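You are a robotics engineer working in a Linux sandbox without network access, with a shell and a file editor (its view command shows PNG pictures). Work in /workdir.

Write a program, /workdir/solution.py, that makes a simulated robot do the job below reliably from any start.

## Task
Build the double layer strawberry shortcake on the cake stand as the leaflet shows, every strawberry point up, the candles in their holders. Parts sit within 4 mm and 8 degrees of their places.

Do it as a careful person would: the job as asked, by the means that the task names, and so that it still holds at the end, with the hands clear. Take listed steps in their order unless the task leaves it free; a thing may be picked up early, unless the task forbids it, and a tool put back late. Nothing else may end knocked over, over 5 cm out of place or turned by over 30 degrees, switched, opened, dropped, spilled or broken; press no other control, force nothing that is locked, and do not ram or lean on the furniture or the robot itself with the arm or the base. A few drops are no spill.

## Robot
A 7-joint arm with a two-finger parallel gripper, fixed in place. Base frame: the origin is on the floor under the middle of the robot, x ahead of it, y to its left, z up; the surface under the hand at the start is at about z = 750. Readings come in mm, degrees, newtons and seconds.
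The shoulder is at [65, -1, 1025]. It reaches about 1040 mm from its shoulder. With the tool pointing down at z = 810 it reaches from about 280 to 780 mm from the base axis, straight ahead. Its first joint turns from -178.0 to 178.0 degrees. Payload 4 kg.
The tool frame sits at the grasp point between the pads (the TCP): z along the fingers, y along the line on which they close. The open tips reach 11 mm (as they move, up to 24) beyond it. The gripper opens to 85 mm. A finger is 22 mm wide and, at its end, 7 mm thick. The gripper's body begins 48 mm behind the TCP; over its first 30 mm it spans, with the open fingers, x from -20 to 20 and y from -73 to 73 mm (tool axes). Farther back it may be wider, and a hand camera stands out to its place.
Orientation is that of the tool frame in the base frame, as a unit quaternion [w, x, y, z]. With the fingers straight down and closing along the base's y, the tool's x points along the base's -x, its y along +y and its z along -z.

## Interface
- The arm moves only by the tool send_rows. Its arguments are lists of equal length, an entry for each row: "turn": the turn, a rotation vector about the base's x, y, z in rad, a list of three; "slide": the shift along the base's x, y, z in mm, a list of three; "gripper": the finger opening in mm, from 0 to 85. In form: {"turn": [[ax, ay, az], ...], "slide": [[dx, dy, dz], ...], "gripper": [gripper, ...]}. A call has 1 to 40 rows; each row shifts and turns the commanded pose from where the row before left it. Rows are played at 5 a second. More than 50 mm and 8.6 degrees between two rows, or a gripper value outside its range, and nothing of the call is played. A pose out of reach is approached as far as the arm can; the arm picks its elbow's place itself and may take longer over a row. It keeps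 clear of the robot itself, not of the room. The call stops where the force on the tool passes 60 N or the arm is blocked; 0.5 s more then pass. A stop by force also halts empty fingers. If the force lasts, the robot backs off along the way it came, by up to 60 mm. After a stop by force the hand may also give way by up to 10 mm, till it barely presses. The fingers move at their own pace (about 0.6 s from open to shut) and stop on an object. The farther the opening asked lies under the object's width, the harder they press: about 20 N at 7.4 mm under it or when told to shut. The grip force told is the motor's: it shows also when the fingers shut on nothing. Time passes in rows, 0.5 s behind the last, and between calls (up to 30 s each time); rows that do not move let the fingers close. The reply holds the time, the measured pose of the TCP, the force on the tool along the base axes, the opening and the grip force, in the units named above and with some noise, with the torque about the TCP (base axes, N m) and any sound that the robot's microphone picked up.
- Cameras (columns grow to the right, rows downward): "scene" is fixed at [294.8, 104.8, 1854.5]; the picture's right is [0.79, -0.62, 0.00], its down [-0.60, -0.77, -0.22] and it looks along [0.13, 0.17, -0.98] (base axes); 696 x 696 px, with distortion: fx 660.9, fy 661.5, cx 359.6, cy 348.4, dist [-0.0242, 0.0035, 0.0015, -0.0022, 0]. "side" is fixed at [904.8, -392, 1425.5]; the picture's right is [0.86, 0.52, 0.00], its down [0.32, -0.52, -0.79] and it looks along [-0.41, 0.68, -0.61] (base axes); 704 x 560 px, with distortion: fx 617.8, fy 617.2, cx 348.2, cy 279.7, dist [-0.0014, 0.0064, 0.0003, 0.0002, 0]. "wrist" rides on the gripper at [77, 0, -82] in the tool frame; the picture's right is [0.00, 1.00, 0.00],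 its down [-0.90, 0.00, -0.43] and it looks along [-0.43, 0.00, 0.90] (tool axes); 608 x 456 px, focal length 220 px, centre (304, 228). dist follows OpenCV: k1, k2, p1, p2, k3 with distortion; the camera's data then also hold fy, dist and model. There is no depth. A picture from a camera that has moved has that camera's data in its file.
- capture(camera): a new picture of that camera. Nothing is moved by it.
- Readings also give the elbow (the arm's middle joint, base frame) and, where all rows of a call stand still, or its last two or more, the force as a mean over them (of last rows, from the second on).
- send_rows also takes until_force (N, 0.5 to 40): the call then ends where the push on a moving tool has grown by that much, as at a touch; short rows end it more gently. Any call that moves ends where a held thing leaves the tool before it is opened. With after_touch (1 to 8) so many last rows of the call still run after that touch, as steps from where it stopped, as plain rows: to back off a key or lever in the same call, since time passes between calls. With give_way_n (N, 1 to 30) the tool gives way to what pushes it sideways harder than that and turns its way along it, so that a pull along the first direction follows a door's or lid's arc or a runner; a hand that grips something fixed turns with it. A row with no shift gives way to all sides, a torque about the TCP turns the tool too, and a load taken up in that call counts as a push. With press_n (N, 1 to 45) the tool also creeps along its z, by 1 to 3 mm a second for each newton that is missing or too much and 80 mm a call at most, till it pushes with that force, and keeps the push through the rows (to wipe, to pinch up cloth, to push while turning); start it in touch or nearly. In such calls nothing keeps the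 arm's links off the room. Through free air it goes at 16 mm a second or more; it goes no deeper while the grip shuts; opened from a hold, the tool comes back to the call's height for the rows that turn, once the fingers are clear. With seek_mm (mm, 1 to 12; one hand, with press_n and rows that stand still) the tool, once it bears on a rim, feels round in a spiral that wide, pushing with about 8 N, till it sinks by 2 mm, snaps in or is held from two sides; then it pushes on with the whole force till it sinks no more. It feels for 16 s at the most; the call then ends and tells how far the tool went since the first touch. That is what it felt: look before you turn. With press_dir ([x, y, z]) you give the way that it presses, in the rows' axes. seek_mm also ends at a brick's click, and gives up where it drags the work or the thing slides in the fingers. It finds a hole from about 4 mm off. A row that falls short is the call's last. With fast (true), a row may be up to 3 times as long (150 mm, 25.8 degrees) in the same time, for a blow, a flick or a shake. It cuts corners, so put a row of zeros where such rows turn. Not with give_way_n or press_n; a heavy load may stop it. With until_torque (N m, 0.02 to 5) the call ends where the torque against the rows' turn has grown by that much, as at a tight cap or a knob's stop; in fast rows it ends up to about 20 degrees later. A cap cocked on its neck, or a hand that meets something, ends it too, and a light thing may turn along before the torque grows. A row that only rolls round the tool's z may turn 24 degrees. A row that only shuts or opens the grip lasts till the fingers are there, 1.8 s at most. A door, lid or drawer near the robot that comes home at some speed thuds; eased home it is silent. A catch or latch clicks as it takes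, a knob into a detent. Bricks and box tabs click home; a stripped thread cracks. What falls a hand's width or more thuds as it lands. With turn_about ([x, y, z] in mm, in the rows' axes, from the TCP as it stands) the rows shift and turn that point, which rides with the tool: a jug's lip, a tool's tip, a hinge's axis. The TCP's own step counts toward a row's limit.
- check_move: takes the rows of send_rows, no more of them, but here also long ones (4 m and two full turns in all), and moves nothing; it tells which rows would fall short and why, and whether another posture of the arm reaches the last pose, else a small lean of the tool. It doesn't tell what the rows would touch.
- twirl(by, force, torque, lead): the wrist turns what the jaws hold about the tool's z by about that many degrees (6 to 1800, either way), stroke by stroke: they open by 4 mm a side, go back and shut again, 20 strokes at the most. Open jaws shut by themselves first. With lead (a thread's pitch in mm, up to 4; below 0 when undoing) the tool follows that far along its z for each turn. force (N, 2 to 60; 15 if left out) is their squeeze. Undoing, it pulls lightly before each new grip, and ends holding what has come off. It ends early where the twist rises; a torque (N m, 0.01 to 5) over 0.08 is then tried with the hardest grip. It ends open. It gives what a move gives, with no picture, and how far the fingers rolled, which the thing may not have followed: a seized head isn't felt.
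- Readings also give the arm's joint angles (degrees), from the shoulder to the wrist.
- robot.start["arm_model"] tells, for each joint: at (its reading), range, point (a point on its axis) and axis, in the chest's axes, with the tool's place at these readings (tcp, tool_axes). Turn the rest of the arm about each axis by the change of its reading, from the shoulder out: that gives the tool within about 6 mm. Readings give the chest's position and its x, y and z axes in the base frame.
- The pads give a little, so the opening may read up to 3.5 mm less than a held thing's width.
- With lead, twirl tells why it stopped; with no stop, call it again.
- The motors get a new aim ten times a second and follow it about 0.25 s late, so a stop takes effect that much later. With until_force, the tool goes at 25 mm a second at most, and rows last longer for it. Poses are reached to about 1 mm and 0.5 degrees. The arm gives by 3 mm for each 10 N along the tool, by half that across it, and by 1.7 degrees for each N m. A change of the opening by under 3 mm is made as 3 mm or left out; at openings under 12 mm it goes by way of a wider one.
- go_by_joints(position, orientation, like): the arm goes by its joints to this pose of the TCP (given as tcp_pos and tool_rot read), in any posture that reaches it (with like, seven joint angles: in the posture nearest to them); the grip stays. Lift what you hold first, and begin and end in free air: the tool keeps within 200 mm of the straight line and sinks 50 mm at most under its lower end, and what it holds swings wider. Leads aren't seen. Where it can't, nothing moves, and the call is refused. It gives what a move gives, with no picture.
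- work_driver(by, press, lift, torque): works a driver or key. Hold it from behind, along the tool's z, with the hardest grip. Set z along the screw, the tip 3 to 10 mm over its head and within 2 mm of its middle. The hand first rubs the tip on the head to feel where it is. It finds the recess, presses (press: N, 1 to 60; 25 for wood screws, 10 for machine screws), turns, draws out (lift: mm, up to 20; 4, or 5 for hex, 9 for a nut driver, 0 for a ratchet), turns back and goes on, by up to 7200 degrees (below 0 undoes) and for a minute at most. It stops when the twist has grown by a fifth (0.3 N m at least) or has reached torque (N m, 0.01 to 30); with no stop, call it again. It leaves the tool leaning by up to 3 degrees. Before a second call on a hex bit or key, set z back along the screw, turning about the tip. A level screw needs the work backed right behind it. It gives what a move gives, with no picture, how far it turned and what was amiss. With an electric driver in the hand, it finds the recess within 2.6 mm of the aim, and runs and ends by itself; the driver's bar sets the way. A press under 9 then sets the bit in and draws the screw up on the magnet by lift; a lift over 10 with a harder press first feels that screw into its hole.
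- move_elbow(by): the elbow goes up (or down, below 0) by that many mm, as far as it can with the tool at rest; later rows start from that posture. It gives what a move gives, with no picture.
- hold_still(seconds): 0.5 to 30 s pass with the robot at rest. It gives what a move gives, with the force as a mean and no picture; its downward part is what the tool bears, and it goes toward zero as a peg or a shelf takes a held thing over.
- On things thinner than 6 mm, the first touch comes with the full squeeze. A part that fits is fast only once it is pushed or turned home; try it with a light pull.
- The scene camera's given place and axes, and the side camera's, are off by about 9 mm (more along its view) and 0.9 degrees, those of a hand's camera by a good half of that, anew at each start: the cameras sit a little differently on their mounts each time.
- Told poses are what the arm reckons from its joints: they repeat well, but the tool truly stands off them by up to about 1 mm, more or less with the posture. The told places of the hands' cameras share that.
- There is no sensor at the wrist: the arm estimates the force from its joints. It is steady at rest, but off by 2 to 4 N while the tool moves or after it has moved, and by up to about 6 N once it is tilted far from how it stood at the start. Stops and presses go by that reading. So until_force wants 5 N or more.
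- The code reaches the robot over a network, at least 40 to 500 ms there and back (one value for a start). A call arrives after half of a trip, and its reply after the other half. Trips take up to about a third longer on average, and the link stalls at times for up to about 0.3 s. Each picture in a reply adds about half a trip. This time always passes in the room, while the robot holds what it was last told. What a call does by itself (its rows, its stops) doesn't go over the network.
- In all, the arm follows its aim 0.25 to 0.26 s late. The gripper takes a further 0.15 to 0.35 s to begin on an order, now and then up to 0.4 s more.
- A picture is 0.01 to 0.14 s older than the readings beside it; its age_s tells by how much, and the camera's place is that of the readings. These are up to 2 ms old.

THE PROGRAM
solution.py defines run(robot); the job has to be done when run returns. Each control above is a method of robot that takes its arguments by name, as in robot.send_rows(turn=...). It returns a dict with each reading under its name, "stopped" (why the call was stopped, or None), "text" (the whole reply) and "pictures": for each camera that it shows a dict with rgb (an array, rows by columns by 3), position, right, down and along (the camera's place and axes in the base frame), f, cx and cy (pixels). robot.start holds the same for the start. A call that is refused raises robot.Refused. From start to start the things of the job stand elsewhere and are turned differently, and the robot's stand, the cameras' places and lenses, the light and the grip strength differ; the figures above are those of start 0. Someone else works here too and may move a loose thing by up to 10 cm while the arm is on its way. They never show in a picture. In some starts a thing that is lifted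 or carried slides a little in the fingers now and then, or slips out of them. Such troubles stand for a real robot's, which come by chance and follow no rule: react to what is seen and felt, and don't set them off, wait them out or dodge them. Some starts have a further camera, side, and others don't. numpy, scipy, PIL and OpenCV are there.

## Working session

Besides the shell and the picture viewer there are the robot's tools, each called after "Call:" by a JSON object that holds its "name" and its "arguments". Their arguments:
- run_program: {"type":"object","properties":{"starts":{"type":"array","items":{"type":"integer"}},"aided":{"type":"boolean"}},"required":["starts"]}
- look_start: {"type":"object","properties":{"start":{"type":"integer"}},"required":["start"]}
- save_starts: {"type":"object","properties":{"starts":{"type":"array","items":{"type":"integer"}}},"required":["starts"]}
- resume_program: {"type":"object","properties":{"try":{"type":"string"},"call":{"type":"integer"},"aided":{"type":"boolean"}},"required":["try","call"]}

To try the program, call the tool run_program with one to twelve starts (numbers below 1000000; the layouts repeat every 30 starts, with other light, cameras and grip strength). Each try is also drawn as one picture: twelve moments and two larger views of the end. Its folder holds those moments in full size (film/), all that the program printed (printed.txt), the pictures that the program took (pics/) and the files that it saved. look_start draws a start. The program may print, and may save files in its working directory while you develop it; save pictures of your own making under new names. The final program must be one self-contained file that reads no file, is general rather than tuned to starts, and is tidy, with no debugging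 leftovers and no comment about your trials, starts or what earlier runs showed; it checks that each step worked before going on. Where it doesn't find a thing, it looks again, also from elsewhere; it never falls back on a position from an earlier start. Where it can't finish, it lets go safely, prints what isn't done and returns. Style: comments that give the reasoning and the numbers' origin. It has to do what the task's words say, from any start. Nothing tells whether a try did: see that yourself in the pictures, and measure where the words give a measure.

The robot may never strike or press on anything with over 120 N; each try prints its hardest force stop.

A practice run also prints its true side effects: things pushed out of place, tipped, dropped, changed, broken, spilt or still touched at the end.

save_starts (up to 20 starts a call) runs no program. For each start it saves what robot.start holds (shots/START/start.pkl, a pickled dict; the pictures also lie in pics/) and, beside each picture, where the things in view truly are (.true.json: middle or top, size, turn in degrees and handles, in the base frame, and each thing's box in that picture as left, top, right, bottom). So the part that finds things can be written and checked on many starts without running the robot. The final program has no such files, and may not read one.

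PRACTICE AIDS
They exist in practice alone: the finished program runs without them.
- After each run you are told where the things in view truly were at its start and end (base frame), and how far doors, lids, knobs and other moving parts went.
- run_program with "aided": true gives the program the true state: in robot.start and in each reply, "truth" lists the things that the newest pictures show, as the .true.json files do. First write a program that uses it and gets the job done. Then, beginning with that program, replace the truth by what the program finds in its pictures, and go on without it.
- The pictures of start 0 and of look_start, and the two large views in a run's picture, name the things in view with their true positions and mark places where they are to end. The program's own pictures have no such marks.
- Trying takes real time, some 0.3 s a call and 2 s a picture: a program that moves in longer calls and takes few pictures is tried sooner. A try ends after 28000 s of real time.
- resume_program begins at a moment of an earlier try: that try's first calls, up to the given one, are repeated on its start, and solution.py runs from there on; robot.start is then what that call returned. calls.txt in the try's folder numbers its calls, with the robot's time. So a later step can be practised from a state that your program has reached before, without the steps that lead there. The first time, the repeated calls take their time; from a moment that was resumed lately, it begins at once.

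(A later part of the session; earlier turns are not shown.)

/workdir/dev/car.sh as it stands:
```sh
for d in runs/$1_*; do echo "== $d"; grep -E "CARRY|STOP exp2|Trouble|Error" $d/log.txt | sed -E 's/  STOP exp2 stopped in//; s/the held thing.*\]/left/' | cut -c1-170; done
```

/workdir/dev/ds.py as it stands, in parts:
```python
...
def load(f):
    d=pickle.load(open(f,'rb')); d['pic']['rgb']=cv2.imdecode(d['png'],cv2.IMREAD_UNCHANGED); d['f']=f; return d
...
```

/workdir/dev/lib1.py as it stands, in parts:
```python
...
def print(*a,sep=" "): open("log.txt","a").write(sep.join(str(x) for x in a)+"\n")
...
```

Call:
{"name": "run_program", "arguments": {"starts": [1,5,11,18], "aided": true}}

```text
start 1: the program ran to its end; ended at 137 s after 76 calls; force stops 0; side effects: none; picture: runs/064_start1/film.png
truly, at the start (base frame, mm): cake stand middle [544.0, 365.0, 777.0], turned -45.0 degrees; bottom sponge layer middle [361.0, 585.0, 825.0], turned -35.0 degrees; top sponge layer middle [763.0, 181.0, 816.0], turned -35.0 degrees; hulled strawberry middle [295.0, 349.0, 777.0], turned -45.0 degrees; hulled strawberry middle [316.0, 421.0, 777.0], turned 2.0 degrees; hulled strawberry middle [241.0, 397.0, 777.0], turned 49.0 degrees; hulled strawberry middle [265.0, 472.0, 777.0], turned 96.0 degrees; hulled strawberry middle [194.0, 452.0, 777.0], turned 143.0 degrees; hulled strawberry middle [210.0, 519.0, 777.0], turned -170.0 degrees; hulled strawberry middle [145.0, 505.0, 777.0], turned -123.0 degrees; hulled strawberry middle [526.0, 114.0, 777.0], turned -76.0 degrees; hulled strawberry middle [596.0, 133.0, 777.0], turned -29.0 degrees; hulled strawberry middle [581.0, 67.0, 777.0], turned 18.0 degrees; hulled strawberry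 middle [646.0, 81.0, 777.0], turned 65.0 degrees; hulled strawberry middle [630.0, 14.0, 777.0], turned 112.0 degrees; hulled strawberry middle [701.0, 34.0, 777.0], turned 159.0 degrees
truly, at the end (base frame, mm): cake stand middle [544.0, 365.0, 777.0], turned -45.0 degrees; bottom sponge layer middle [361.0, 585.0, 825.0], turned -35.0 degrees; top sponge layer middle [763.0, 181.0, 816.0], turned -35.0 degrees; hulled strawberry middle [295.0, 349.0, 777.0], turned -45.0 degrees; hulled strawberry middle [316.0, 421.0, 777.0], turned 2.0 degrees; hulled strawberry middle [241.0, 397.0, 777.0], turned 49.0 degrees; hulled strawberry middle [265.0, 472.0, 777.0], turned 96.0 degrees; hulled strawberry middle [194.0, 452.0, 777.0], turned 143.0 degrees; hulled strawberry middle [210.0, 519.0, 777.0], turned -170.0 degrees; hulled strawberry middle [145.0, 505.0, 777.0], turned -123.0 degrees; hulled strawberry middle [526.0, 114.0, 777.0], turned -76.0 degrees; hulled strawberry middle [596.0, 133.0, 777.0], turned -29.0 degrees; hulled strawberry middle [581.0, 67.0, 777.0], turned 18.0 degrees; hulled strawberry middle [646.0, 81.0, 777.0], turned 65.0 degrees; hulled strawberry middle [630.0, 14.0, 777.0], turned 112.0 degrees; hulled strawberry middle [701.0, 34.0, 777.0], turned 159.0 degrees

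start 5: the program ran to its end; ended at 144 s after 76 calls; force stops 0; side effects: none; picture: runs/064_start5/film.png
truly, at the start (base frame, mm): cake stand middle [539.0, 379.0, 777.0], turned -45.0 degrees; bottom sponge layer middle [355.0, 598.0, 825.0], turned -35.0 degrees; top sponge layer middle [758.0, 195.0, 816.0], turned -35.0 degrees; hulled strawberry middle [289.0, 363.0, 777.0], turned -45.0 degrees; hulled strawberry middle [311.0, 435.0, 777.0], turned 2.0 degrees; hulled strawberry middle [236.0, 411.0, 777.0], turned 49.0 degrees; hulled strawberry middle [259.0, 485.0, 777.0], turned 96.0 degrees; hulled strawberry middle [188.0, 465.0, 777.0], turned 143.0 degrees; hulled strawberry middle [204.0, 532.0, 777.0], turned -170.0 degrees; hulled strawberry middle [139.0, 518.0, 777.0], turned -123.0 degrees; hulled strawberry middle [521.0, 128.0, 777.0], turned -76.0 degrees; hulled strawberry middle [591.0, 147.0, 777.0], turned -29.0 degrees; hulled strawberry middle [576.0, 81.0, 777.0], turned 18.0 degrees; hulled strawberry middle [641.0, 95.0, 777.0], turned 65.0 degrees; hulled strawberry middle [625.0, 28.0, 777.0], turned 112.0 degrees; hulled strawberry middle [696.0, 48.0, 777.0], turned 159.0 degrees
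truly, at the end (base frame, mm): cake stand middle [539.0, 379.0, 777.0], turned -45.0 degrees; bottom sponge layer middle [355.0, 598.0, 825.0], turned -35.0 degrees; top sponge layer middle [758.0, 195.0, 816.0], turned -35.0 degrees; hulled strawberry middle [289.0, 363.0, 777.0], turned -45.0 degrees; hulled strawberry middle [311.0, 435.0, 777.0], turned 2.0 degrees; hulled strawberry middle [236.0, 411.0, 777.0], turned 49.0 degrees; hulled strawberry middle [259.0, 485.0, 777.0], turned 96.0 degrees; hulled strawberry middle [188.0, 465.0, 777.0], turned 143.0 degrees; hulled strawberry middle [204.0, 532.0, 777.0], turned -170.0 degrees; hulled strawberry middle [139.0, 518.0, 777.0], turned -123.0 degrees; hulled strawberry middle [521.0, 128.0, 777.0], turned -76.0 degrees; hulled strawberry middle [591.0, 147.0, 777.0], turned -29.0 degrees; hulled strawberry middle [576.0, 81.0, 777.0], turned 18.0 degrees; hulled strawberry middle [641.0, 95.0, 777.0], turned 65.0 degrees; hulled strawberry middle [625.0, 28.0, 777.0], turned 112.0 degrees; hulled strawberry middle [696.0, 48.0, 777.0], turned 159.0 degrees

start 11: the program ran to its end; ended at 158 s after 77 calls; force stops 0; side effects: none; picture: runs/064_start11/film.png
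truly, at the start (base frame, mm): cake stand middle [547.0, 365.0, 777.0], turned -45.0 degrees; bottom sponge layer middle [363.0, 584.0, 825.0], turned -35.0 degrees; top sponge layer middle [767.0, 181.0, 816.0], turned -35.0 degrees; hulled strawberry middle [298.0, 349.0, 777.0], turned -45.0 degrees; hulled strawberry middle [319.0, 421.0, 777.0], turned 2.0 degrees; hulled strawberry middle [244.0, 397.0, 777.0], turned 49.0 degrees; hulled strawberry middle [268.0, 471.0, 777.0], turned 96.0 degrees; hulled strawberry middle [197.0, 451.0, 777.0], turned 143.0 degrees; hulled strawberry middle [212.0, 518.0, 777.0], turned -170.0 degrees; hulled strawberry middle [148.0, 504.0, 777.0], turned -123.0 degrees; hulled strawberry middle [530.0, 114.0, 777.0], turned -76.0 degrees; hulled strawberry middle [600.0, 133.0, 777.0], turned -29.0 degrees; hulled strawberry middle [585.0, 67.0, 777.0], turned 18.0 degrees; hulled strawberry middle [650.0, 81.0, 777.0], turned 65.0 degrees; hulled strawberry middle [633.0, 14.0, 777.0], turned 112.0 degrees; hulled strawberry middle [705.0, 34.0, 777.0], turned 159.0 degrees
truly, at the end (base frame, mm): cake stand middle [509.0, 402.0, 777.0], turned -43.0 degrees; bottom sponge layer middle [363.0, 584.0, 825.0], turned -35.0 degrees; top sponge layer middle [767.0, 181.0, 816.0], turned -35.0 degrees; hulled strawberry middle [298.0, 349.0, 777.0], turned -45.0 degrees; hulled strawberry middle [319.0, 421.0, 777.0], turned 2.0 degrees; hulled strawberry middle [244.0, 397.0, 777.0], turned 49.0 degrees; hulled strawberry middle [268.0, 471.0, 777.0], turned 96.0 degrees; hulled strawberry middle [197.0, 451.0, 777.0], turned 143.0 degrees; hulled strawberry middle [212.0, 518.0, 777.0], turned -170.0 degrees; hulled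 strawberry middle [148.0, 504.0, 777.0], turned -123.0 degrees; hulled strawberry middle [530.0, 114.0, 777.0], turned -76.0 degrees; hulled strawberry middle [600.0, 133.0, 777.0], turned -29.0 degrees; hulled strawberry middle [585.0, 67.0, 777.0], turned 18.0 degrees; hulled strawberry middle [650.0, 81.0, 777.0], turned 65.0 degrees; hulled strawberry middle [633.0, 14.0, 777.0], turned 112.0 degrees; hulled strawberry middle [705.0, 34.0, 777.0], turned 159.0 degrees

start 18: the program ran to its end; ended at 155 s after 76 calls; force stops 0; side effects: none; picture: runs/064_start18/film.png
truly, at the start (base frame, mm): cake stand middle [547.0, 365.0, 777.0], turned -45.0 degrees; bottom sponge layer middle [363.0, 584.0, 825.0], turned -35.0 degrees; top sponge layer middle [767.0, 181.0, 816.0], turned -35.0 degrees; hulled strawberry middle [298.0, 349.0, 777.0], turned -45.0 degrees; hulled strawberry middle [319.0, 421.0, 777.0], turned 2.0 degrees; hulled strawberry middle [244.0, 397.0, 777.0], turned 49.0 degrees; hulled strawberry middle [268.0, 471.0, 777.0], turned 96.0 degrees; hulled strawberry middle [197.0, 451.0, 777.0], turned 143.0 degrees; hulled strawberry middle [212.0, 518.0, 777.0], turned -170.0 degrees; hulled strawberry middle [148.0, 504.0, 777.0], turned -123.0 degrees; hulled strawberry middle [530.0, 114.0, 777.0], turned -76.0 degrees; hulled strawberry middle [600.0, 133.0, 777.0], turned -29.0 degrees; hulled strawberry middle [585.0, 67.0, 777.0], turned 18.0 degrees; hulled strawberry middle [650.0, 81.0, 777.0], turned 65.0 degrees; hulled strawberry middle [633.0, 14.0, 777.0], turned 112.0 degrees; hulled strawberry middle [705.0, 34.0, 777.0], turned 159.0 degrees
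truly, at the end (base frame, mm): cake stand middle [547.0, 365.0, 777.0], turned -45.0 degrees; bottom sponge layer middle [363.0, 584.0, 825.0], turned -35.0 degrees; top sponge layer middle [767.0, 181.0, 816.0], turned -35.0 degrees; hulled strawberry middle [298.0, 349.0, 777.0], turned -45.0 degrees; hulled strawberry middle [319.0, 421.0, 777.0], turned 2.0 degrees; hulled strawberry middle [244.0, 397.0, 777.0], turned 49.0 degrees; hulled strawberry middle [268.0, 471.0, 777.0], turned 96.0 degrees; hulled strawberry middle [197.0, 451.0, 777.0], turned 143.0 degrees; hulled strawberry middle [212.0, 518.0, 777.0], turned -170.0 degrees; hulled strawberry middle [148.0, 504.0, 777.0], turned -123.0 degrees; hulled strawberry middle [530.0, 114.0, 777.0], turned -76.0 degrees; hulled strawberry middle [600.0, 133.0, 777.0], turned -29.0 degrees; hulled strawberry middle [585.0, 67.0, 777.0], turned 18.0 degrees; hulled strawberry middle [650.0, 81.0, 777.0], turned 65.0 degrees; hulled strawberry middle [633.0, 14.0, 777.0], turned 112.0 degrees; hulled strawberry middle [705.0, 34.0, 777.0], turned 159.0 degrees
```

```bash
cd /workdir; bash dev/car.sh 064
```

```text
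== runs/064_start1
CARRY S 25.5
CARRY 7.2 7.9/3.7 7.9/3.6 7.9/3.7 7.9/3.9
CARRY 6.6 7.9/25.4 7.9/25.5 7.9/25.5 7.9/25.4
CARRY 6.0 7.9/6.3 7.9/7.0 7.9/6.5 7.9/6.7
CARRY 5.4 7.9/8.3 7.9/8.4 7.9/8.6 7.9/8.7
CARRY 4.8 7.9/9.6 7.9/9.7 7.9/9.4 7.9/9.5
CARRY 6.0 7.9/3.6 7.9/4.4 7.9/4.4 7.9/4.4
CARRY 5.4 7.9/7.6 7.9/7.5 7.9/7.6 7.9/6.8
CARRY 4.8 7.9/8.9 7.9/9.1 7.9/9.0 7.9/9.2
CARRY 3.0 7.9/15.9 7.9/15.8 7.9/15.8 7.9/16.1
== runs/064_start11
CARRY S 33.8
CARRY 7.2 7.9/4.6 7.9/4.7 7.9/4.4 7.9/4.5
CARRY 6.6 7.9/30.0 7.9/30.0 7.9/30.2 7.9/29.0
CARRY 6.0 7.9/8.2 7.9/8.1 7.9/8.2 7.9/8.5
CARRY 5.4 7.9/10.8 7.9/10.8 7.9/10.7 7.9/11.1
CARRY 4.8 7.9/34.7 7.9/35.2 7.9/35.0 7.9/35.2
CARRY 6.0 7.9/8.5 7.9/8.9 7.9/8.3 7.9/8.6
CARRY 5.4 7.9/11.1 7.9/10.8 7.9/11.6 7.9/11.5
CARRY 4.8 7.9/35.1 7.9/34.8 7.9/34.6 7.9/34.8
CARRY 3.0 7.9/34.4 7.9/34.5 7.9/34.7 7.9/35.0
== runs/064_start18
CARRY S 17.0
CARRY 7.2 8.0/0.7 8.0/0.3 8.0/0.6 8.0/0.3
CARRY 6.6 8.0/3.4 8.0/4.3 8.0/3.8 8.0/4.1
CARRY 6.0 8.0/5.5 8.0/4.9 8.0/5.2 8.0/5.1
CARRY 5.4 8.0/18.1 8.0/18.0 8.0/17.8 8.0/18.4
CARRY 4.8 8.0/18.7 8.0/18.5 8.0/18.8 8.0/19.5
CARRY 6.0 8.0/4.2 8.0/4.2 8.0/4.0 8.0/3.8
CARRY 5.4 8.0/18.2 8.0/17.9 8.0/17.5 8.0/17.4
CARRY 4.8 8.0/18.8 8.0/18.7 8.0/18.6 8.0/18.8
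CARRY 3.0 8.0/18.4 8.0/18.0 8.0/18.4 8.0/18.4
== runs/064_start5
CARRY S 16.9
CARRY 7.2 8.1/2.1 8.1/2.6 8.1/2.9 8.1/3.5
CARRY 6.6 8.1/15.9 8.1/16.0 8.1/16.3 8.1/15.7
CARRY 6.0 8.1/4.0 8.1/3.4 8.1/3.7 8.1/3.6
CARRY 5.4 8.1/5.1 8.1/4.6 8.1/4.8 8.1/4.7
CARRY 4.8 8.1/18.0 8.1/17.6 8.1/18.1 8.1/17.9
CARRY 6.0 8.1/4.0 8.1/3.8 8.1/4.4 8.1/4.1
CARRY 5.4 8.1/5.0 8.1/5.0 8.1/4.5 8.1/4.9
CARRY 4.8 8.1/18.0 8.1/17.8 8.1/17.8 8.1/17.9
CARRY 3.0 8.1/18.9 8.1/18.5 8.1/18.6 8.1/18.4
```

```bash
cd /workdir; python - <<'E'
import pickle,glob,numpy as np,re
for r in sorted(glob.glob('runs/0[3-6]*_*')):
    last={};out=[]
    for f in sorted(glob.glob(r+'/[0-9]*.pkl'))[:30]:
        try: d=pickle.load(open(f,'rb'))
        except Exception: continue
        for t in d['truth']:
            if 'stand' in t['name']:
                c=np.array(t['centre'])
                if 's' in last and np.linalg.norm(c-last['s'][0])>15: out.append(f"{last['s'][1]}(t{last['s'][2]:.0f})->{f.split('/')[-1][:-4]}(t{d['state']['time']:.0f}) by {np.linalg.norm(c-last['s'][0]):.0f}")
                last['s']=(c,f.split('/')[-1][:-4],d['state']['time'])
    if out: print(r[5:],out)
E
```

```text
060_start7 ['001_overview(t10)->002_calibrate_camera(t32) by 63']
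061_start17 ['001_overview(t10)->002_calibrate_camera(t31) by 60']
061_start8 ['001_overview(t9)->002_calibrate_camera(t30) by 56']
062_start11 ['001_overview(t8)->002_calibrate_camera(t31) by 62']
064_start11 ['001_overview(t8)->002_calibrate_camera(t30) by 53']
```

```bash
cd /workdir; cat dev/score.py; python dev/score.py runs/054_start3 runs/054_start10 runs/054_start18 runs/054_start7; for s in 3 18 7; do grep -E "= error" runs/054_start$s/log.txt | awk '{printf "%s ",$3}'; echo; done
```

```text
import pickle,glob,sys,numpy as np,re
def flat(a,r): return r*np.array([np.cos(np.radians(a)),np.sin(np.radians(a))])
def state(fs):
    "latest truth of each place"
    out={}
    for f in fs:
        T=pickle.load(open(f,'rb')).get('truth') or []
        st=[t for t in T if 'stand' in t['name']]
        if st: out['stand']=st[0]
        if 'stand' not in out: continue
        c=np.array(out['stand']['centre'][:2]); h=out['stand']['yaw']
        for t in T:
            p=np.array(t['centre'][:2]); z=t['centre'][2]
            if 'sponge' in t['name']: out[t['name'][:3]]=(p-c,t['yaw']-h,t['tilt'],z)
            if 'straw' in t['name']:
                for key,z0,n,r in (('L',840,8,76),('U',911,6,72)):
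                    d=[p-c-flat(h+360/n*k,r) for k in range(n)]; k=int(np.argmin(np.linalg.norm(d,axis=1)))
                    if abs(z-z0)<5 and np.linalg.norm(d[k])<20: out[key+str(k)]=(d[k],t['tilt'],z)
    return out
for r in sys.argv[1:]:
    fs=sorted(glob.glob(r+'/[0-9]*.pkl')); cut=[k for k,f in enumerate(fs) if 'pinch_holder' in f]
    a=state(fs[:cut[0]+1]) if cut else {}; b=state(fs); log=open(r+'/log.txt').read()
    f=lambda s,k,n:' '.join((f'{np.linalg.norm(s[k+str(j)][0]):.1f}'+(f'/{s[k+str(j)][1]}' if s[k+str(j)][1] else '')) if k+str(j) in s else '-' for j in range(n))
    print(r[5:],'bot',b['bot'][:2],'top',b['top'][:3],'str',re.findall(r'strength (\S+)',log),'nudges',log.count('> nudge'),'raise',log.count('RAISE'),'stop',log.count('STOP'))
    print('    before',f(a,'L',8),'| after',f(b,'L',8),'| upper',f(b,'U',6))
054_start3 bot (array([0., 0.]), 0.0) top (array([-1.,  0.]), 0.0, 0) str ['18.9'] nudges 4 raise 1 stop 3
    before 1.0 0.0 2.1 0.0 0.8 1.4 0.8 2.2 | after 1.0 0.0 2.1 0.0 0.8 1.4 0.8 2.2 | upper - 1.6 1.6 2.1 1.5 1.5
054_start10 bot (array([0., 1.]), 1.0) top (array([0., 0.]), 0.0, 0) str ['18.3'] nudges 2 raise 0 stop 0
    before 3.8 2.0 1.8 1.0 2.1 1.0 0.8 2.2 | after 2.8 2.2 1.8 1.0 2.1 1.0 0.8 2.2 | upper - 0.7/1 1.5 2.1 1.6 1.7
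054_start18 bot (array([1., 1.]), 0.0) top (array([0., 0.]), 0.0, 0) str ['17.4'] nudges 4 raise 2 stop 0
    before 1.8 0.0 1.5 1.0 2.8 2.0 1.9 2.2 | after 1.8 0.0 1.5 1.0 2.8 2.0 1.9 2.8 | upper - 1.7 1.6 2.7 1.5 0.7
054_start7 bot (array([0., 1.]), 0.0) top (array([ 0., -1.]), 2.0, 0) str ['30.3'] nudges 20 raise 0 stop 0
    before 2.8 1.4 0.4 2.2 1.5 2.2 0.4 3.6 | after 2.8 1.4 0.4 2.2 1.3 1.4 0.8 3.6 | upper - 1.5 2.7 3.6 2.4 3.0
0.41 0.88 0.47 0.45 1.11 0.71 1.44 0.88 2.01 1.95 1.01 0.26 1.9 1.13 1.99 0.83 1.6 
0.46 1.59 0.24 0.58 1.02 0.54 0.24 0.21 1.84 2.09 0.23 0.61 0.68 1.09 0.86 
1.06 0.64 1.07 0.77 1.39 1.52 0.34 0.37 1.24 0.44 1.12 1.3 1.18 0.56 
```

```bash
cd /workdir; cat src/p1_geometry.py src/p2_kit.py src/p4_hand.py; cat dev/e9.py
```

```text
import contextlib
import itertools
from collections import namedtuple

import cv2
import numpy as np
from scipy import ndimage
from scipy.optimize import least_squares
from scipy.spatial.transform import Rotation

# ---------------------------------------------------------------------------------------------
# Geometry. Lengths are in mm, angles in degrees, forces in N, all in the base frame.
# ---------------------------------------------------------------------------------------------

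UP = np.array([0., 0., 1.])
Pose = namedtuple('Pose', 'pos rot')


def flat(azimuth, length=1.):
    """The level vector of this direction and length."""
    return length * np.array([np.cos(np.radians(azimuth)), np.sin(np.radians(azimuth)), 0.])


def azimuth_of(vector):
    return np.degrees(np.arctan2(vector[1], vector[0]))


def wrap(angle, period=360.):
    return (angle + period / 2) % period - period / 2


def at(point, z):
    """The point, moved to the height z."""
    return np.array([point[0], point[1], z], float)


def apart(a, b):
    """The distance of two points as seen from above."""
    return float(np.hypot(a[0] - b[0], a[1] - b[1]))


def spin(axis, angle):
    return Rotation.from_rotvec(np.radians(angle) * np.asarray(axis, float)).as_matrix()


def standing(pos, yaw=0.):
    return Pose(np.array(pos, float), spin(UP, yaw))


def pointed(pos, axis):
    """A pose of a round thing whose own z lies along `axis`."""
    return Pose(pos, spin(flat(azimuth_of(axis) + 90), np.degrees(np.arctan2(np.hypot(*axis[:2]), axis[2]))))


def yaw_of(pose):
    return azimuth_of(pose.rot[:, 0])


def tilt_of(pose):
    return np.degrees(np.arccos(np.clip(pose.rot[2, 2], -1, 1)))


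def placed(pose, points):
    """Points of a body's own frame, for the body at this pose."""
    return pose.pos + np.asarray(points, float) @ pose.rot.T


def chain(outer, inner):
    return Pose(placed(outer, inner.pos), outer.rot @ inner.rot)


def inverse(pose):
    return Pose(-pose.pos @ pose.rot, pose.rot.T)


def turned(pose, rot, pivot):
    return Pose(pivot + rot @ (pose.pos - pivot), rot @ pose.rot)


def shifted(pose, by):
    return Pose(pose.pos + by, pose.rot)


def between(start, end, share):
    turn = Rotation.from_matrix(end.rot @ start.rot.T).as_rotvec(degrees=True)
    return Pose(start.pos + (end.pos - start.pos) * share, spin(turn, share) @ start.rot)


def varied(pose, change):
    """The pose, shifted by change[:3] and turned by change[3:] along and about its own axes."""
    return chain(pose, Pose(change[:3], spin(change[3:], 1.)))


# ---------------------------------------------------------------------------------------------
# The kit. Sizes were measured in calibrated hand-camera pictures and by touch. Where a thing
# stands, and how high the board lies, is never assumed: that is looked up in every run.
# ---------------------------------------------------------------------------------------------

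STAND_RADIUS = 122.7
RIM_HEIGHT = 28.7         # the stand's rim, above the board
DISH_HEIGHT = 24.2        # the floor of its dish, above the board
TIN_RADIUS = 62.          # each layer waits on an upturned tin that stands loose on the board
TIN_HEIGHT = 28.
LAYER_RADIUS = 97.5
LAYER_THICKNESS = 38.     # a layer's frame sits in the middle of its upper face
PEAK_HEIGHT = 32.6        # the cream peaks of the bottom layer, which carry the top layer
HOLDER_HEIGHT = 14.2
BERRY_WIDTH = 27.4
CANDLE_FOOT = 9.          # above the board, while the candle stands in its socket
SOCKET_DEPTH = 13.        # so much of it is hidden there, and again in its holder

PEAKS = [flat(22.5 + 45 * k, 80.) for k in range(8)]
GAPS = [flat(45 * k, 76.) for k in range(8)]          # the lower berries go between the peaks
RINGS = [flat(60 * k, 72.) for k in range(6)]         # the upper ones into rings of cream
HOLDERS = [flat(90 + 120 * k, 27.) for k in range(3)]

# A shape is a list of convex parts. `contrast` is the mix of red, green and blue that is higher
# inside the part's outline than outside it, or None where the light decides which side is darker.
Part = namedtuple('Part', 'cloud contrast')


def lathe(profile, contrast, centre=np.zeros(3), steps=36):
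    """A round part, from its (height, radius) pairs."""
    angles = np.linspace(0, 360, steps, endpoint=False)
    return Part(np.array([centre + flat(a, r) + z * UP for z, r in profile for a in angles]), contrast)


STAND = [lathe([(RIM_HEIGHT, STAND_RADIUS)], (-1, 0, 1), steps=120)]
BOTTOM = ([lathe([(3.4, 15.5), (30.4, 10.2)], None, 1.007 * peak) for peak in PEAKS]
          + [lathe([(10., 37.3)], None, steps=60)])   # the mound of cream in the middle
TOP = ([lathe([(HOLDER_HEIGHT, 4.3)], (-1, -1, 0), holder) for holder in HOLDERS]
       + [lathe([(0, 7.7), (HOLDER_HEIGHT, 7.7)], (0, 1, -1.2), holder) for holder in HOLDERS]
       + [lathe([(4.8, 14.4)], (-1, -1, -1), ring) for ring in RINGS]
       + [lathe([(5.6, 20.6)], (1, 1, 1), ring) for ring in RINGS])
BERRY = [lathe([(-1.2, 5.9), (.8, 8.5), (2.3, 10.6), (3.8, 12.1), (6, 13.2), (8.2, 13.6), (11, 13.7), (13.5, 13.3),
                (16, 12.5), (19.6, 11), (23.7, 8.8), (26.5, 6.8), (28.9, 4.6)], (.6, -1, 0))]
# A candle's frame sits at its foot. Besides the whole of it, there is what stands out of a socket
# or holder, and what stands out of the fingers.
CANDLE = [lathe([(0, 2.), (3, 3.8), (65.5, 3.8), (68.5, 2.)], (1, -2, 1), steps=24)]
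CANDLE_TOP = [lathe([(SOCKET_DEPTH, 3.85), (65.5, 3.8), (68.5, 2.)], (1, -2, 1), steps=24)]
CANDLE_END = [lathe([(0, 2.), (3, 3.8), (28, 3.8)], (1, -2, 1), steps=24)]


# ---------------------------------------------------------------------------------------------
# The arm
# ---------------------------------------------------------------------------------------------

SHOULDER = np.array([60., 0., 1025.])
CAMERA = np.array([77., 0., -82.])   # the hand camera, in the tool frame
TIP = 23.5                           # nearly shut fingers reach so far beyond the TCP


class Trouble(Exception):
    """A step did not work."""


class Dropped(Trouble):
    """What was held has left the fingers."""


def pointing(azimuth, lean=0.):
    """Tool axes with the fingers down and the camera toward `azimuth`; `lean` swings the tips that way."""
    return spin(flat(azimuth - 90), lean) @ np.column_stack([flat(azimuth), flat(azimuth - 90), -UP])


def facing(azimuth, point, period=180.):
    """Of the azimuths that are a period apart, the one that points most nearly away from the robot."""
    return azimuth_of(point) + wrap(azimuth - azimuth_of(point), period)


def camera_at(point, azimuth, lean):
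    """The tool pose that puts the hand camera at this point."""
    rot = pointing(azimuth, lean)
    return Pose(point - rot @ CAMERA, rot)


def backed(pose, by):
    """The tool pose, drawn back along its fingers."""
    return shifted(pose, -by * pose.rot[:, 2])


def twist_of(pose):
    """How far the last joint is turned from facing outward. It ends at half a turn."""
    return wrap(azimuth_of(pose.rot[:, 1]) + 90 - azimuth_of(pose.pos))


def reachable(pose):
    """The tool pose, drawn toward the robot as far as need be. By the arm's model the wrist is
    310 mm behind the TCP, and gets 735 mm from the shoulder."""
    arm = backed(pose, 310).pos - SHOULDER
    beyond = np.hypot(*arm[:2]) - np.sqrt(max(733 ** 2 - arm[2] ** 2, 0))
    return shifted(pose, flat(azimuth_of(arm), -max(beyond, 0)))


def in_reach(pose):
    return abs(twist_of(pose)) < 150 and apart(reachable(pose).pos, pose.pos) == 0


def hand_points(opening):
    """Points on the outside of the hand, in the tool frame: the pads, the knuckles, the body with
    the wrist behind it, and the camera. The task gives the first three; the rest is generous."""
    half = opening / 2
    pads = [(x, side * y, z) for x in (-11, -4, 4, 11) for y in (half, half + 7) for z in (TIP, 12, 0, -12) for side in (1, -1)]
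    knuckles = [(x, side * (half + y), z) for x in (-18, -6, 6, 18) for y, z in ((18, -16), (31, -30), (31, -48), (15, -48), (0, -48))
                for side in (1, -1)]
    body = [flat(a, 46) - depth * UP for a in range(0, 360, 20) for depth in range(78, 260, 20)]
    camera = [CAMERA + (x, y, z) for x in (-20, 0, 20) for y in (-30, -15, 0, 15, 30) for z in (-25, 10)]
    return np.vstack([pads, knuckles, body, camera])


def ease(rows):
    """The share of a move that is done after each row, starting and ending gently."""
    return (1 - np.cos(np.linspace(0, np.pi, rows + 1)[1:])) / 2


def line(start, end, speed=170.):
    """A pose for each row of a straight move; at most 34 mm and 7.6 degrees a row, under the robot's limits."""
    turn = np.degrees(Rotation.from_matrix(end.rot @ start.rot.T).magnitude())
    seconds = max(np.linalg.norm(end.pos - start.pos) / speed, turn / 38) * np.pi / 2
    return [between(start, end, share) for share in ease(int(5 * seconds) + 1)]


class Hand:
    def __init__(self, robot):
        self.robot = robot
        self.readings = robot.start
        self.opening = 85.       # the order that goes with every row
        self.confirm = None      # while a thing is held: a function that tells whether it still is

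    @property
    def pose(self):
        w, x, y, z = self.readings['tool_rot']
        return Pose(np.array(self.readings['tcp_pos'], float), Rotation.from_quat([x, y, z, w]).as_matrix())

    @property
    def width(self):
        return self.readings['width']

    @property
    def squeeze(self):
        return self.readings['grip_force']

    def holds(self):
        """Empty fingers read up to 0.2 N, or the motor's full force once they are shut."""
        return self.squeeze > .25 and self.width > 3

    def wait(self, seconds):
        self.readings = self.robot.hold_still(seconds=seconds)

    def mean_squeeze(self, count):
        """The grip force scatters by 0.3 N, so it is read several times, half a second apart."""
        forces = [self.squeeze]
        while len(forces) < count:
            self.wait(.5)
            forces.append(self.squeeze)
        return np.mean(forces)

    def grip(self, opening, rows=2):
        self.opening = float(opening)
        still = [[0., 0., 0.]] * rows
        self.readings = self.robot.send_rows(turn=still, slide=still, gripper=[self.opening] * rows)

    def release(self, opening):
        self.confirm = None
        self.grip(opening, 3)

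    def follow(self, poses, **options):
        """Plays the poses as rows. Returns False where a touch that was asked for ended them."""
        # The last row is repeated, as the arm follows a quarter of a second late.
        poses = [reachable(pose) for pose in poses + poses[-1:] * 2]
        end = poses[-1]
        while poses:
            steps = list(zip([self.pose] + poses, poses[:40]))
            self.readings = self.robot.send_rows(
                turn=[Rotation.from_matrix(b.rot @ a.rot.T).as_rotvec().tolist() for a, b in steps],
                slide=[(b.pos - a.pos).tolist() for a, b in steps], gripper=[self.opening] * len(steps), **options)
            done, stopped = len(steps), self.readings['stopped']
            if stopped and 'left the tool' in stopped:
                # A soft thing that settles in the grip sets this stop off too: then go on from the nearest row.
                self.wait(.5)
                done = 1 + np.argmin([np.linalg.norm(b.pos - self.pose.pos) + 100 * np.linalg.norm(b.rot - self.pose.rot)
                                      for _, b in steps])
            elif stopped and options:
                return False
            elif stopped:
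                raise Trouble(f'the arm was stopped ({stopped})')
            if self.confirm and (stopped or not self.holds()) and not self.confirm():
                self.confirm = None
                raise Dropped('what was held slipped out of the fingers')
            poses = poses[done:]
            if poses and (stopped or np.linalg.norm(poses[0].pos - self.pose.pos) > 48):
                poses[:1] = line(self.pose, poses[0])   # the arm first catches up with its rows
        if np.linalg.norm(self.pose.pos - end.pos) > 10:
            raise Trouble('a place is out of reach')
        return True

    def move(self, pose, speed=170., **options):
        return self.follow(line(self.pose, pose, speed), **options)

    def rise(self, by, speed=100.):
        self.move(shifted(self.pose, by * UP), speed)

    def settle(self, pose):
        """A move ends up to 1 mm off, but the reading is good to 0.1 mm, so the rest can be made up."""
        for _ in range(3):
            if np.linalg.norm(self.pose.pos - pose.pos) < .3:
                break
            self.move(pose, 30.)

    def way_to(self, pose):
        """The rows of a straight move. A long turn goes by way of facing outward, as the last joint must."""
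        start = self.pose
        if abs(twist_of(pose) - twist_of(start)) < 140:
            return line(start, pose)
        middle = (start.pos + pose.pos) / 2
        middle = Pose(middle, pointing(azimuth_of(middle) + (twist_of(start) + twist_of(pose)) / 2))
        return line(start, middle) + line(middle, pose)

    def swing(self, pose):
        """Goes by the joints, into the elbow-up posture from which the whole board is in reach."""
        x, y, z, w = Rotation.from_matrix(pose.rot).as_quat()
        self.readings = self.robot.go_by_joints(position=pose.pos.tolist(), orientation=[w, x, y, z],
                                                like=[float(azimuth_of(pose.pos)), 20, 0, 90, 0, 70, 0])


MODE='T'
def experiment(robot):
    try: exp2(robot)
    except Exception: LOG(traceback.format_exc())
def ramp(k,a,b): return (1-np.cos(np.pi*np.clip((k-a)/(b-a),0,1)))/2
def exp2(robot):
    job=Job(robot); hand=job.hand; job.survey(); job.draw_bottom(job.goal_of(job.bottom,job.board+DISH_HEIGHT+38,45))
    job.bottom=job.find_layer(BOTTOM,job.bottom,45,[job.board+DISH_HEIGHT+38])
    on_cake=job.bottom.pos[2]+PEAK_HEIGHT+LAYER_THICKNESS; levels=[on_cake,job.tins[1][2]+38,job.board+38]; home=job.top
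    for rep in range(3):
        job.top=job.find_layer(TOP,job.top,120,levels)
        LOG('CARRY strain',strain(job))
        if rep==2: break
        back=job.top.pos[2]==on_cake
        goal=home if back else standing(at(job.bottom.pos,on_cake),yaw_of(job.goal_of(job.top,on_cake,120)))
        if MODE=='R':
            H=45.; azimuth=facing(yaw_of(job.top)+180,job.top.pos,120)-90; own=azimuth-yaw_of(job.top); rot=pointing(own+90,11)
            grasp=Pose(flat(own,26.5)+flat(own+90,2)+3.8*UP-TIP*rot[:,2],rot)
        else:
            H=48.; azimuth=facing(yaw_of(job.top)+90,job.top.pos,120); own=azimuth-yaw_of(job.top); rot=pointing(own,11)
            grasp=Pose(flat(own,28.5)+4.1*UP-TIP*rot[:,2],rot)
        job.travel(shifted(chain(job.top,grasp),25*UP),26.)
        job.top,_=_fit([job.look()],TOP,job.top,(0,1,5),(4,2)); start=job.top
        hand.move(chain(start,grasp),50.); hand.settle(chain(start,grasp))
        edge=83. if back else TIN_RADIUS+(start.pos-job.tins[1])@flat(azimuth); land=62. if back else 83.
        up=[chain(shifted(rolled(start,azimuth,edge,H*s),(min(1,4*s)+10*max(0,3*s-2)**2)*UP),grasp) for s in ease(10)]
        az2=azimuth+wrap(yaw_of(goal)-yaw_of(start))
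        down=[chain(shifted(rolled(goal,az2,land,H*(1-s)),(5-4.5*s)*UP),grasp) for s in np.append(0,ease(11))]
        a,b=up[-1],down[0]; peak=max(a.pos[2],b.pos[2])+20; mid=[]
        for k in range(1,17):
            p=between(a,b,ramp(k,0,12) if back else ramp(k,3,15)); z=a.pos[2]+(peak-a.pos[2])*ramp(k,0,4 if back else 7)+(b.pos[2]-peak)*ramp(k,9 if back else 12,16)
            mid.append(Pose(at(p.pos,z),p.rot))
        order=np.interp(job.strength,(20,28),(10.2,11.1))
        hand.grip(order,1); t0=hand.readings['time']; o=f'{hand.width}/{hand.squeeze}'; hand.confirm=hand.holds
        try: hand.follow(up+mid+down[1:])
        except Dropped: o+=' DROPPED'
        o+=f" t{hand.readings['time']-t0:.1f} {hand.width}/{hand.squeeze} F{hand.readings['force']}"
        hand.release(26); hand.wait(1.5); hand.move(backed(hand.pose,30),60.); job.look_down(hand.pose.pos,120.)
        T=[t for t in PROXY.truth if 'top' in t['name']]
        if T: o+=f" err {(np.array(T[0]['centre'])-placed(goal,-12*UP))@spin(UP,az2)} yaw {wrap(T[0]['yaw']-yaw_of(goal),120):.0f} tilt {T[0]['tilt']} size {T[0]['size']}"
        LOG('CARRY',rep,f'S{job.strength} o{order:.1f}',o)
        if 'DROPPED' in o: break
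        job.top=goal if 'DROPPED' not in o else standing(at(hand.pose.pos,goal.pos[2]),yaw_of(goal))

def strain(job):
    v=job.look(); P=[];Q=[]
    for k in range(6):
        p,s=_fit([v],[TOP[6+k],TOP[12+k]],job.top,(0,1),(4,2)); P.append(RINGS[k][:2]); Q.append(((placed(p,RINGS[k])-job.top.pos)@job.top.rot)[:2])
    P=np.array(P);Q=np.array(Q); A=np.linalg.lstsq(P,Q-Q.mean(0),rcond=None)[0]; sv=np.linalg.svd(A)[1]
    return f'{sv[0]:.3f} {sv[1]:.3f} worst ring {np.linalg.norm(Q-P,axis=1).max():.1f}'
```

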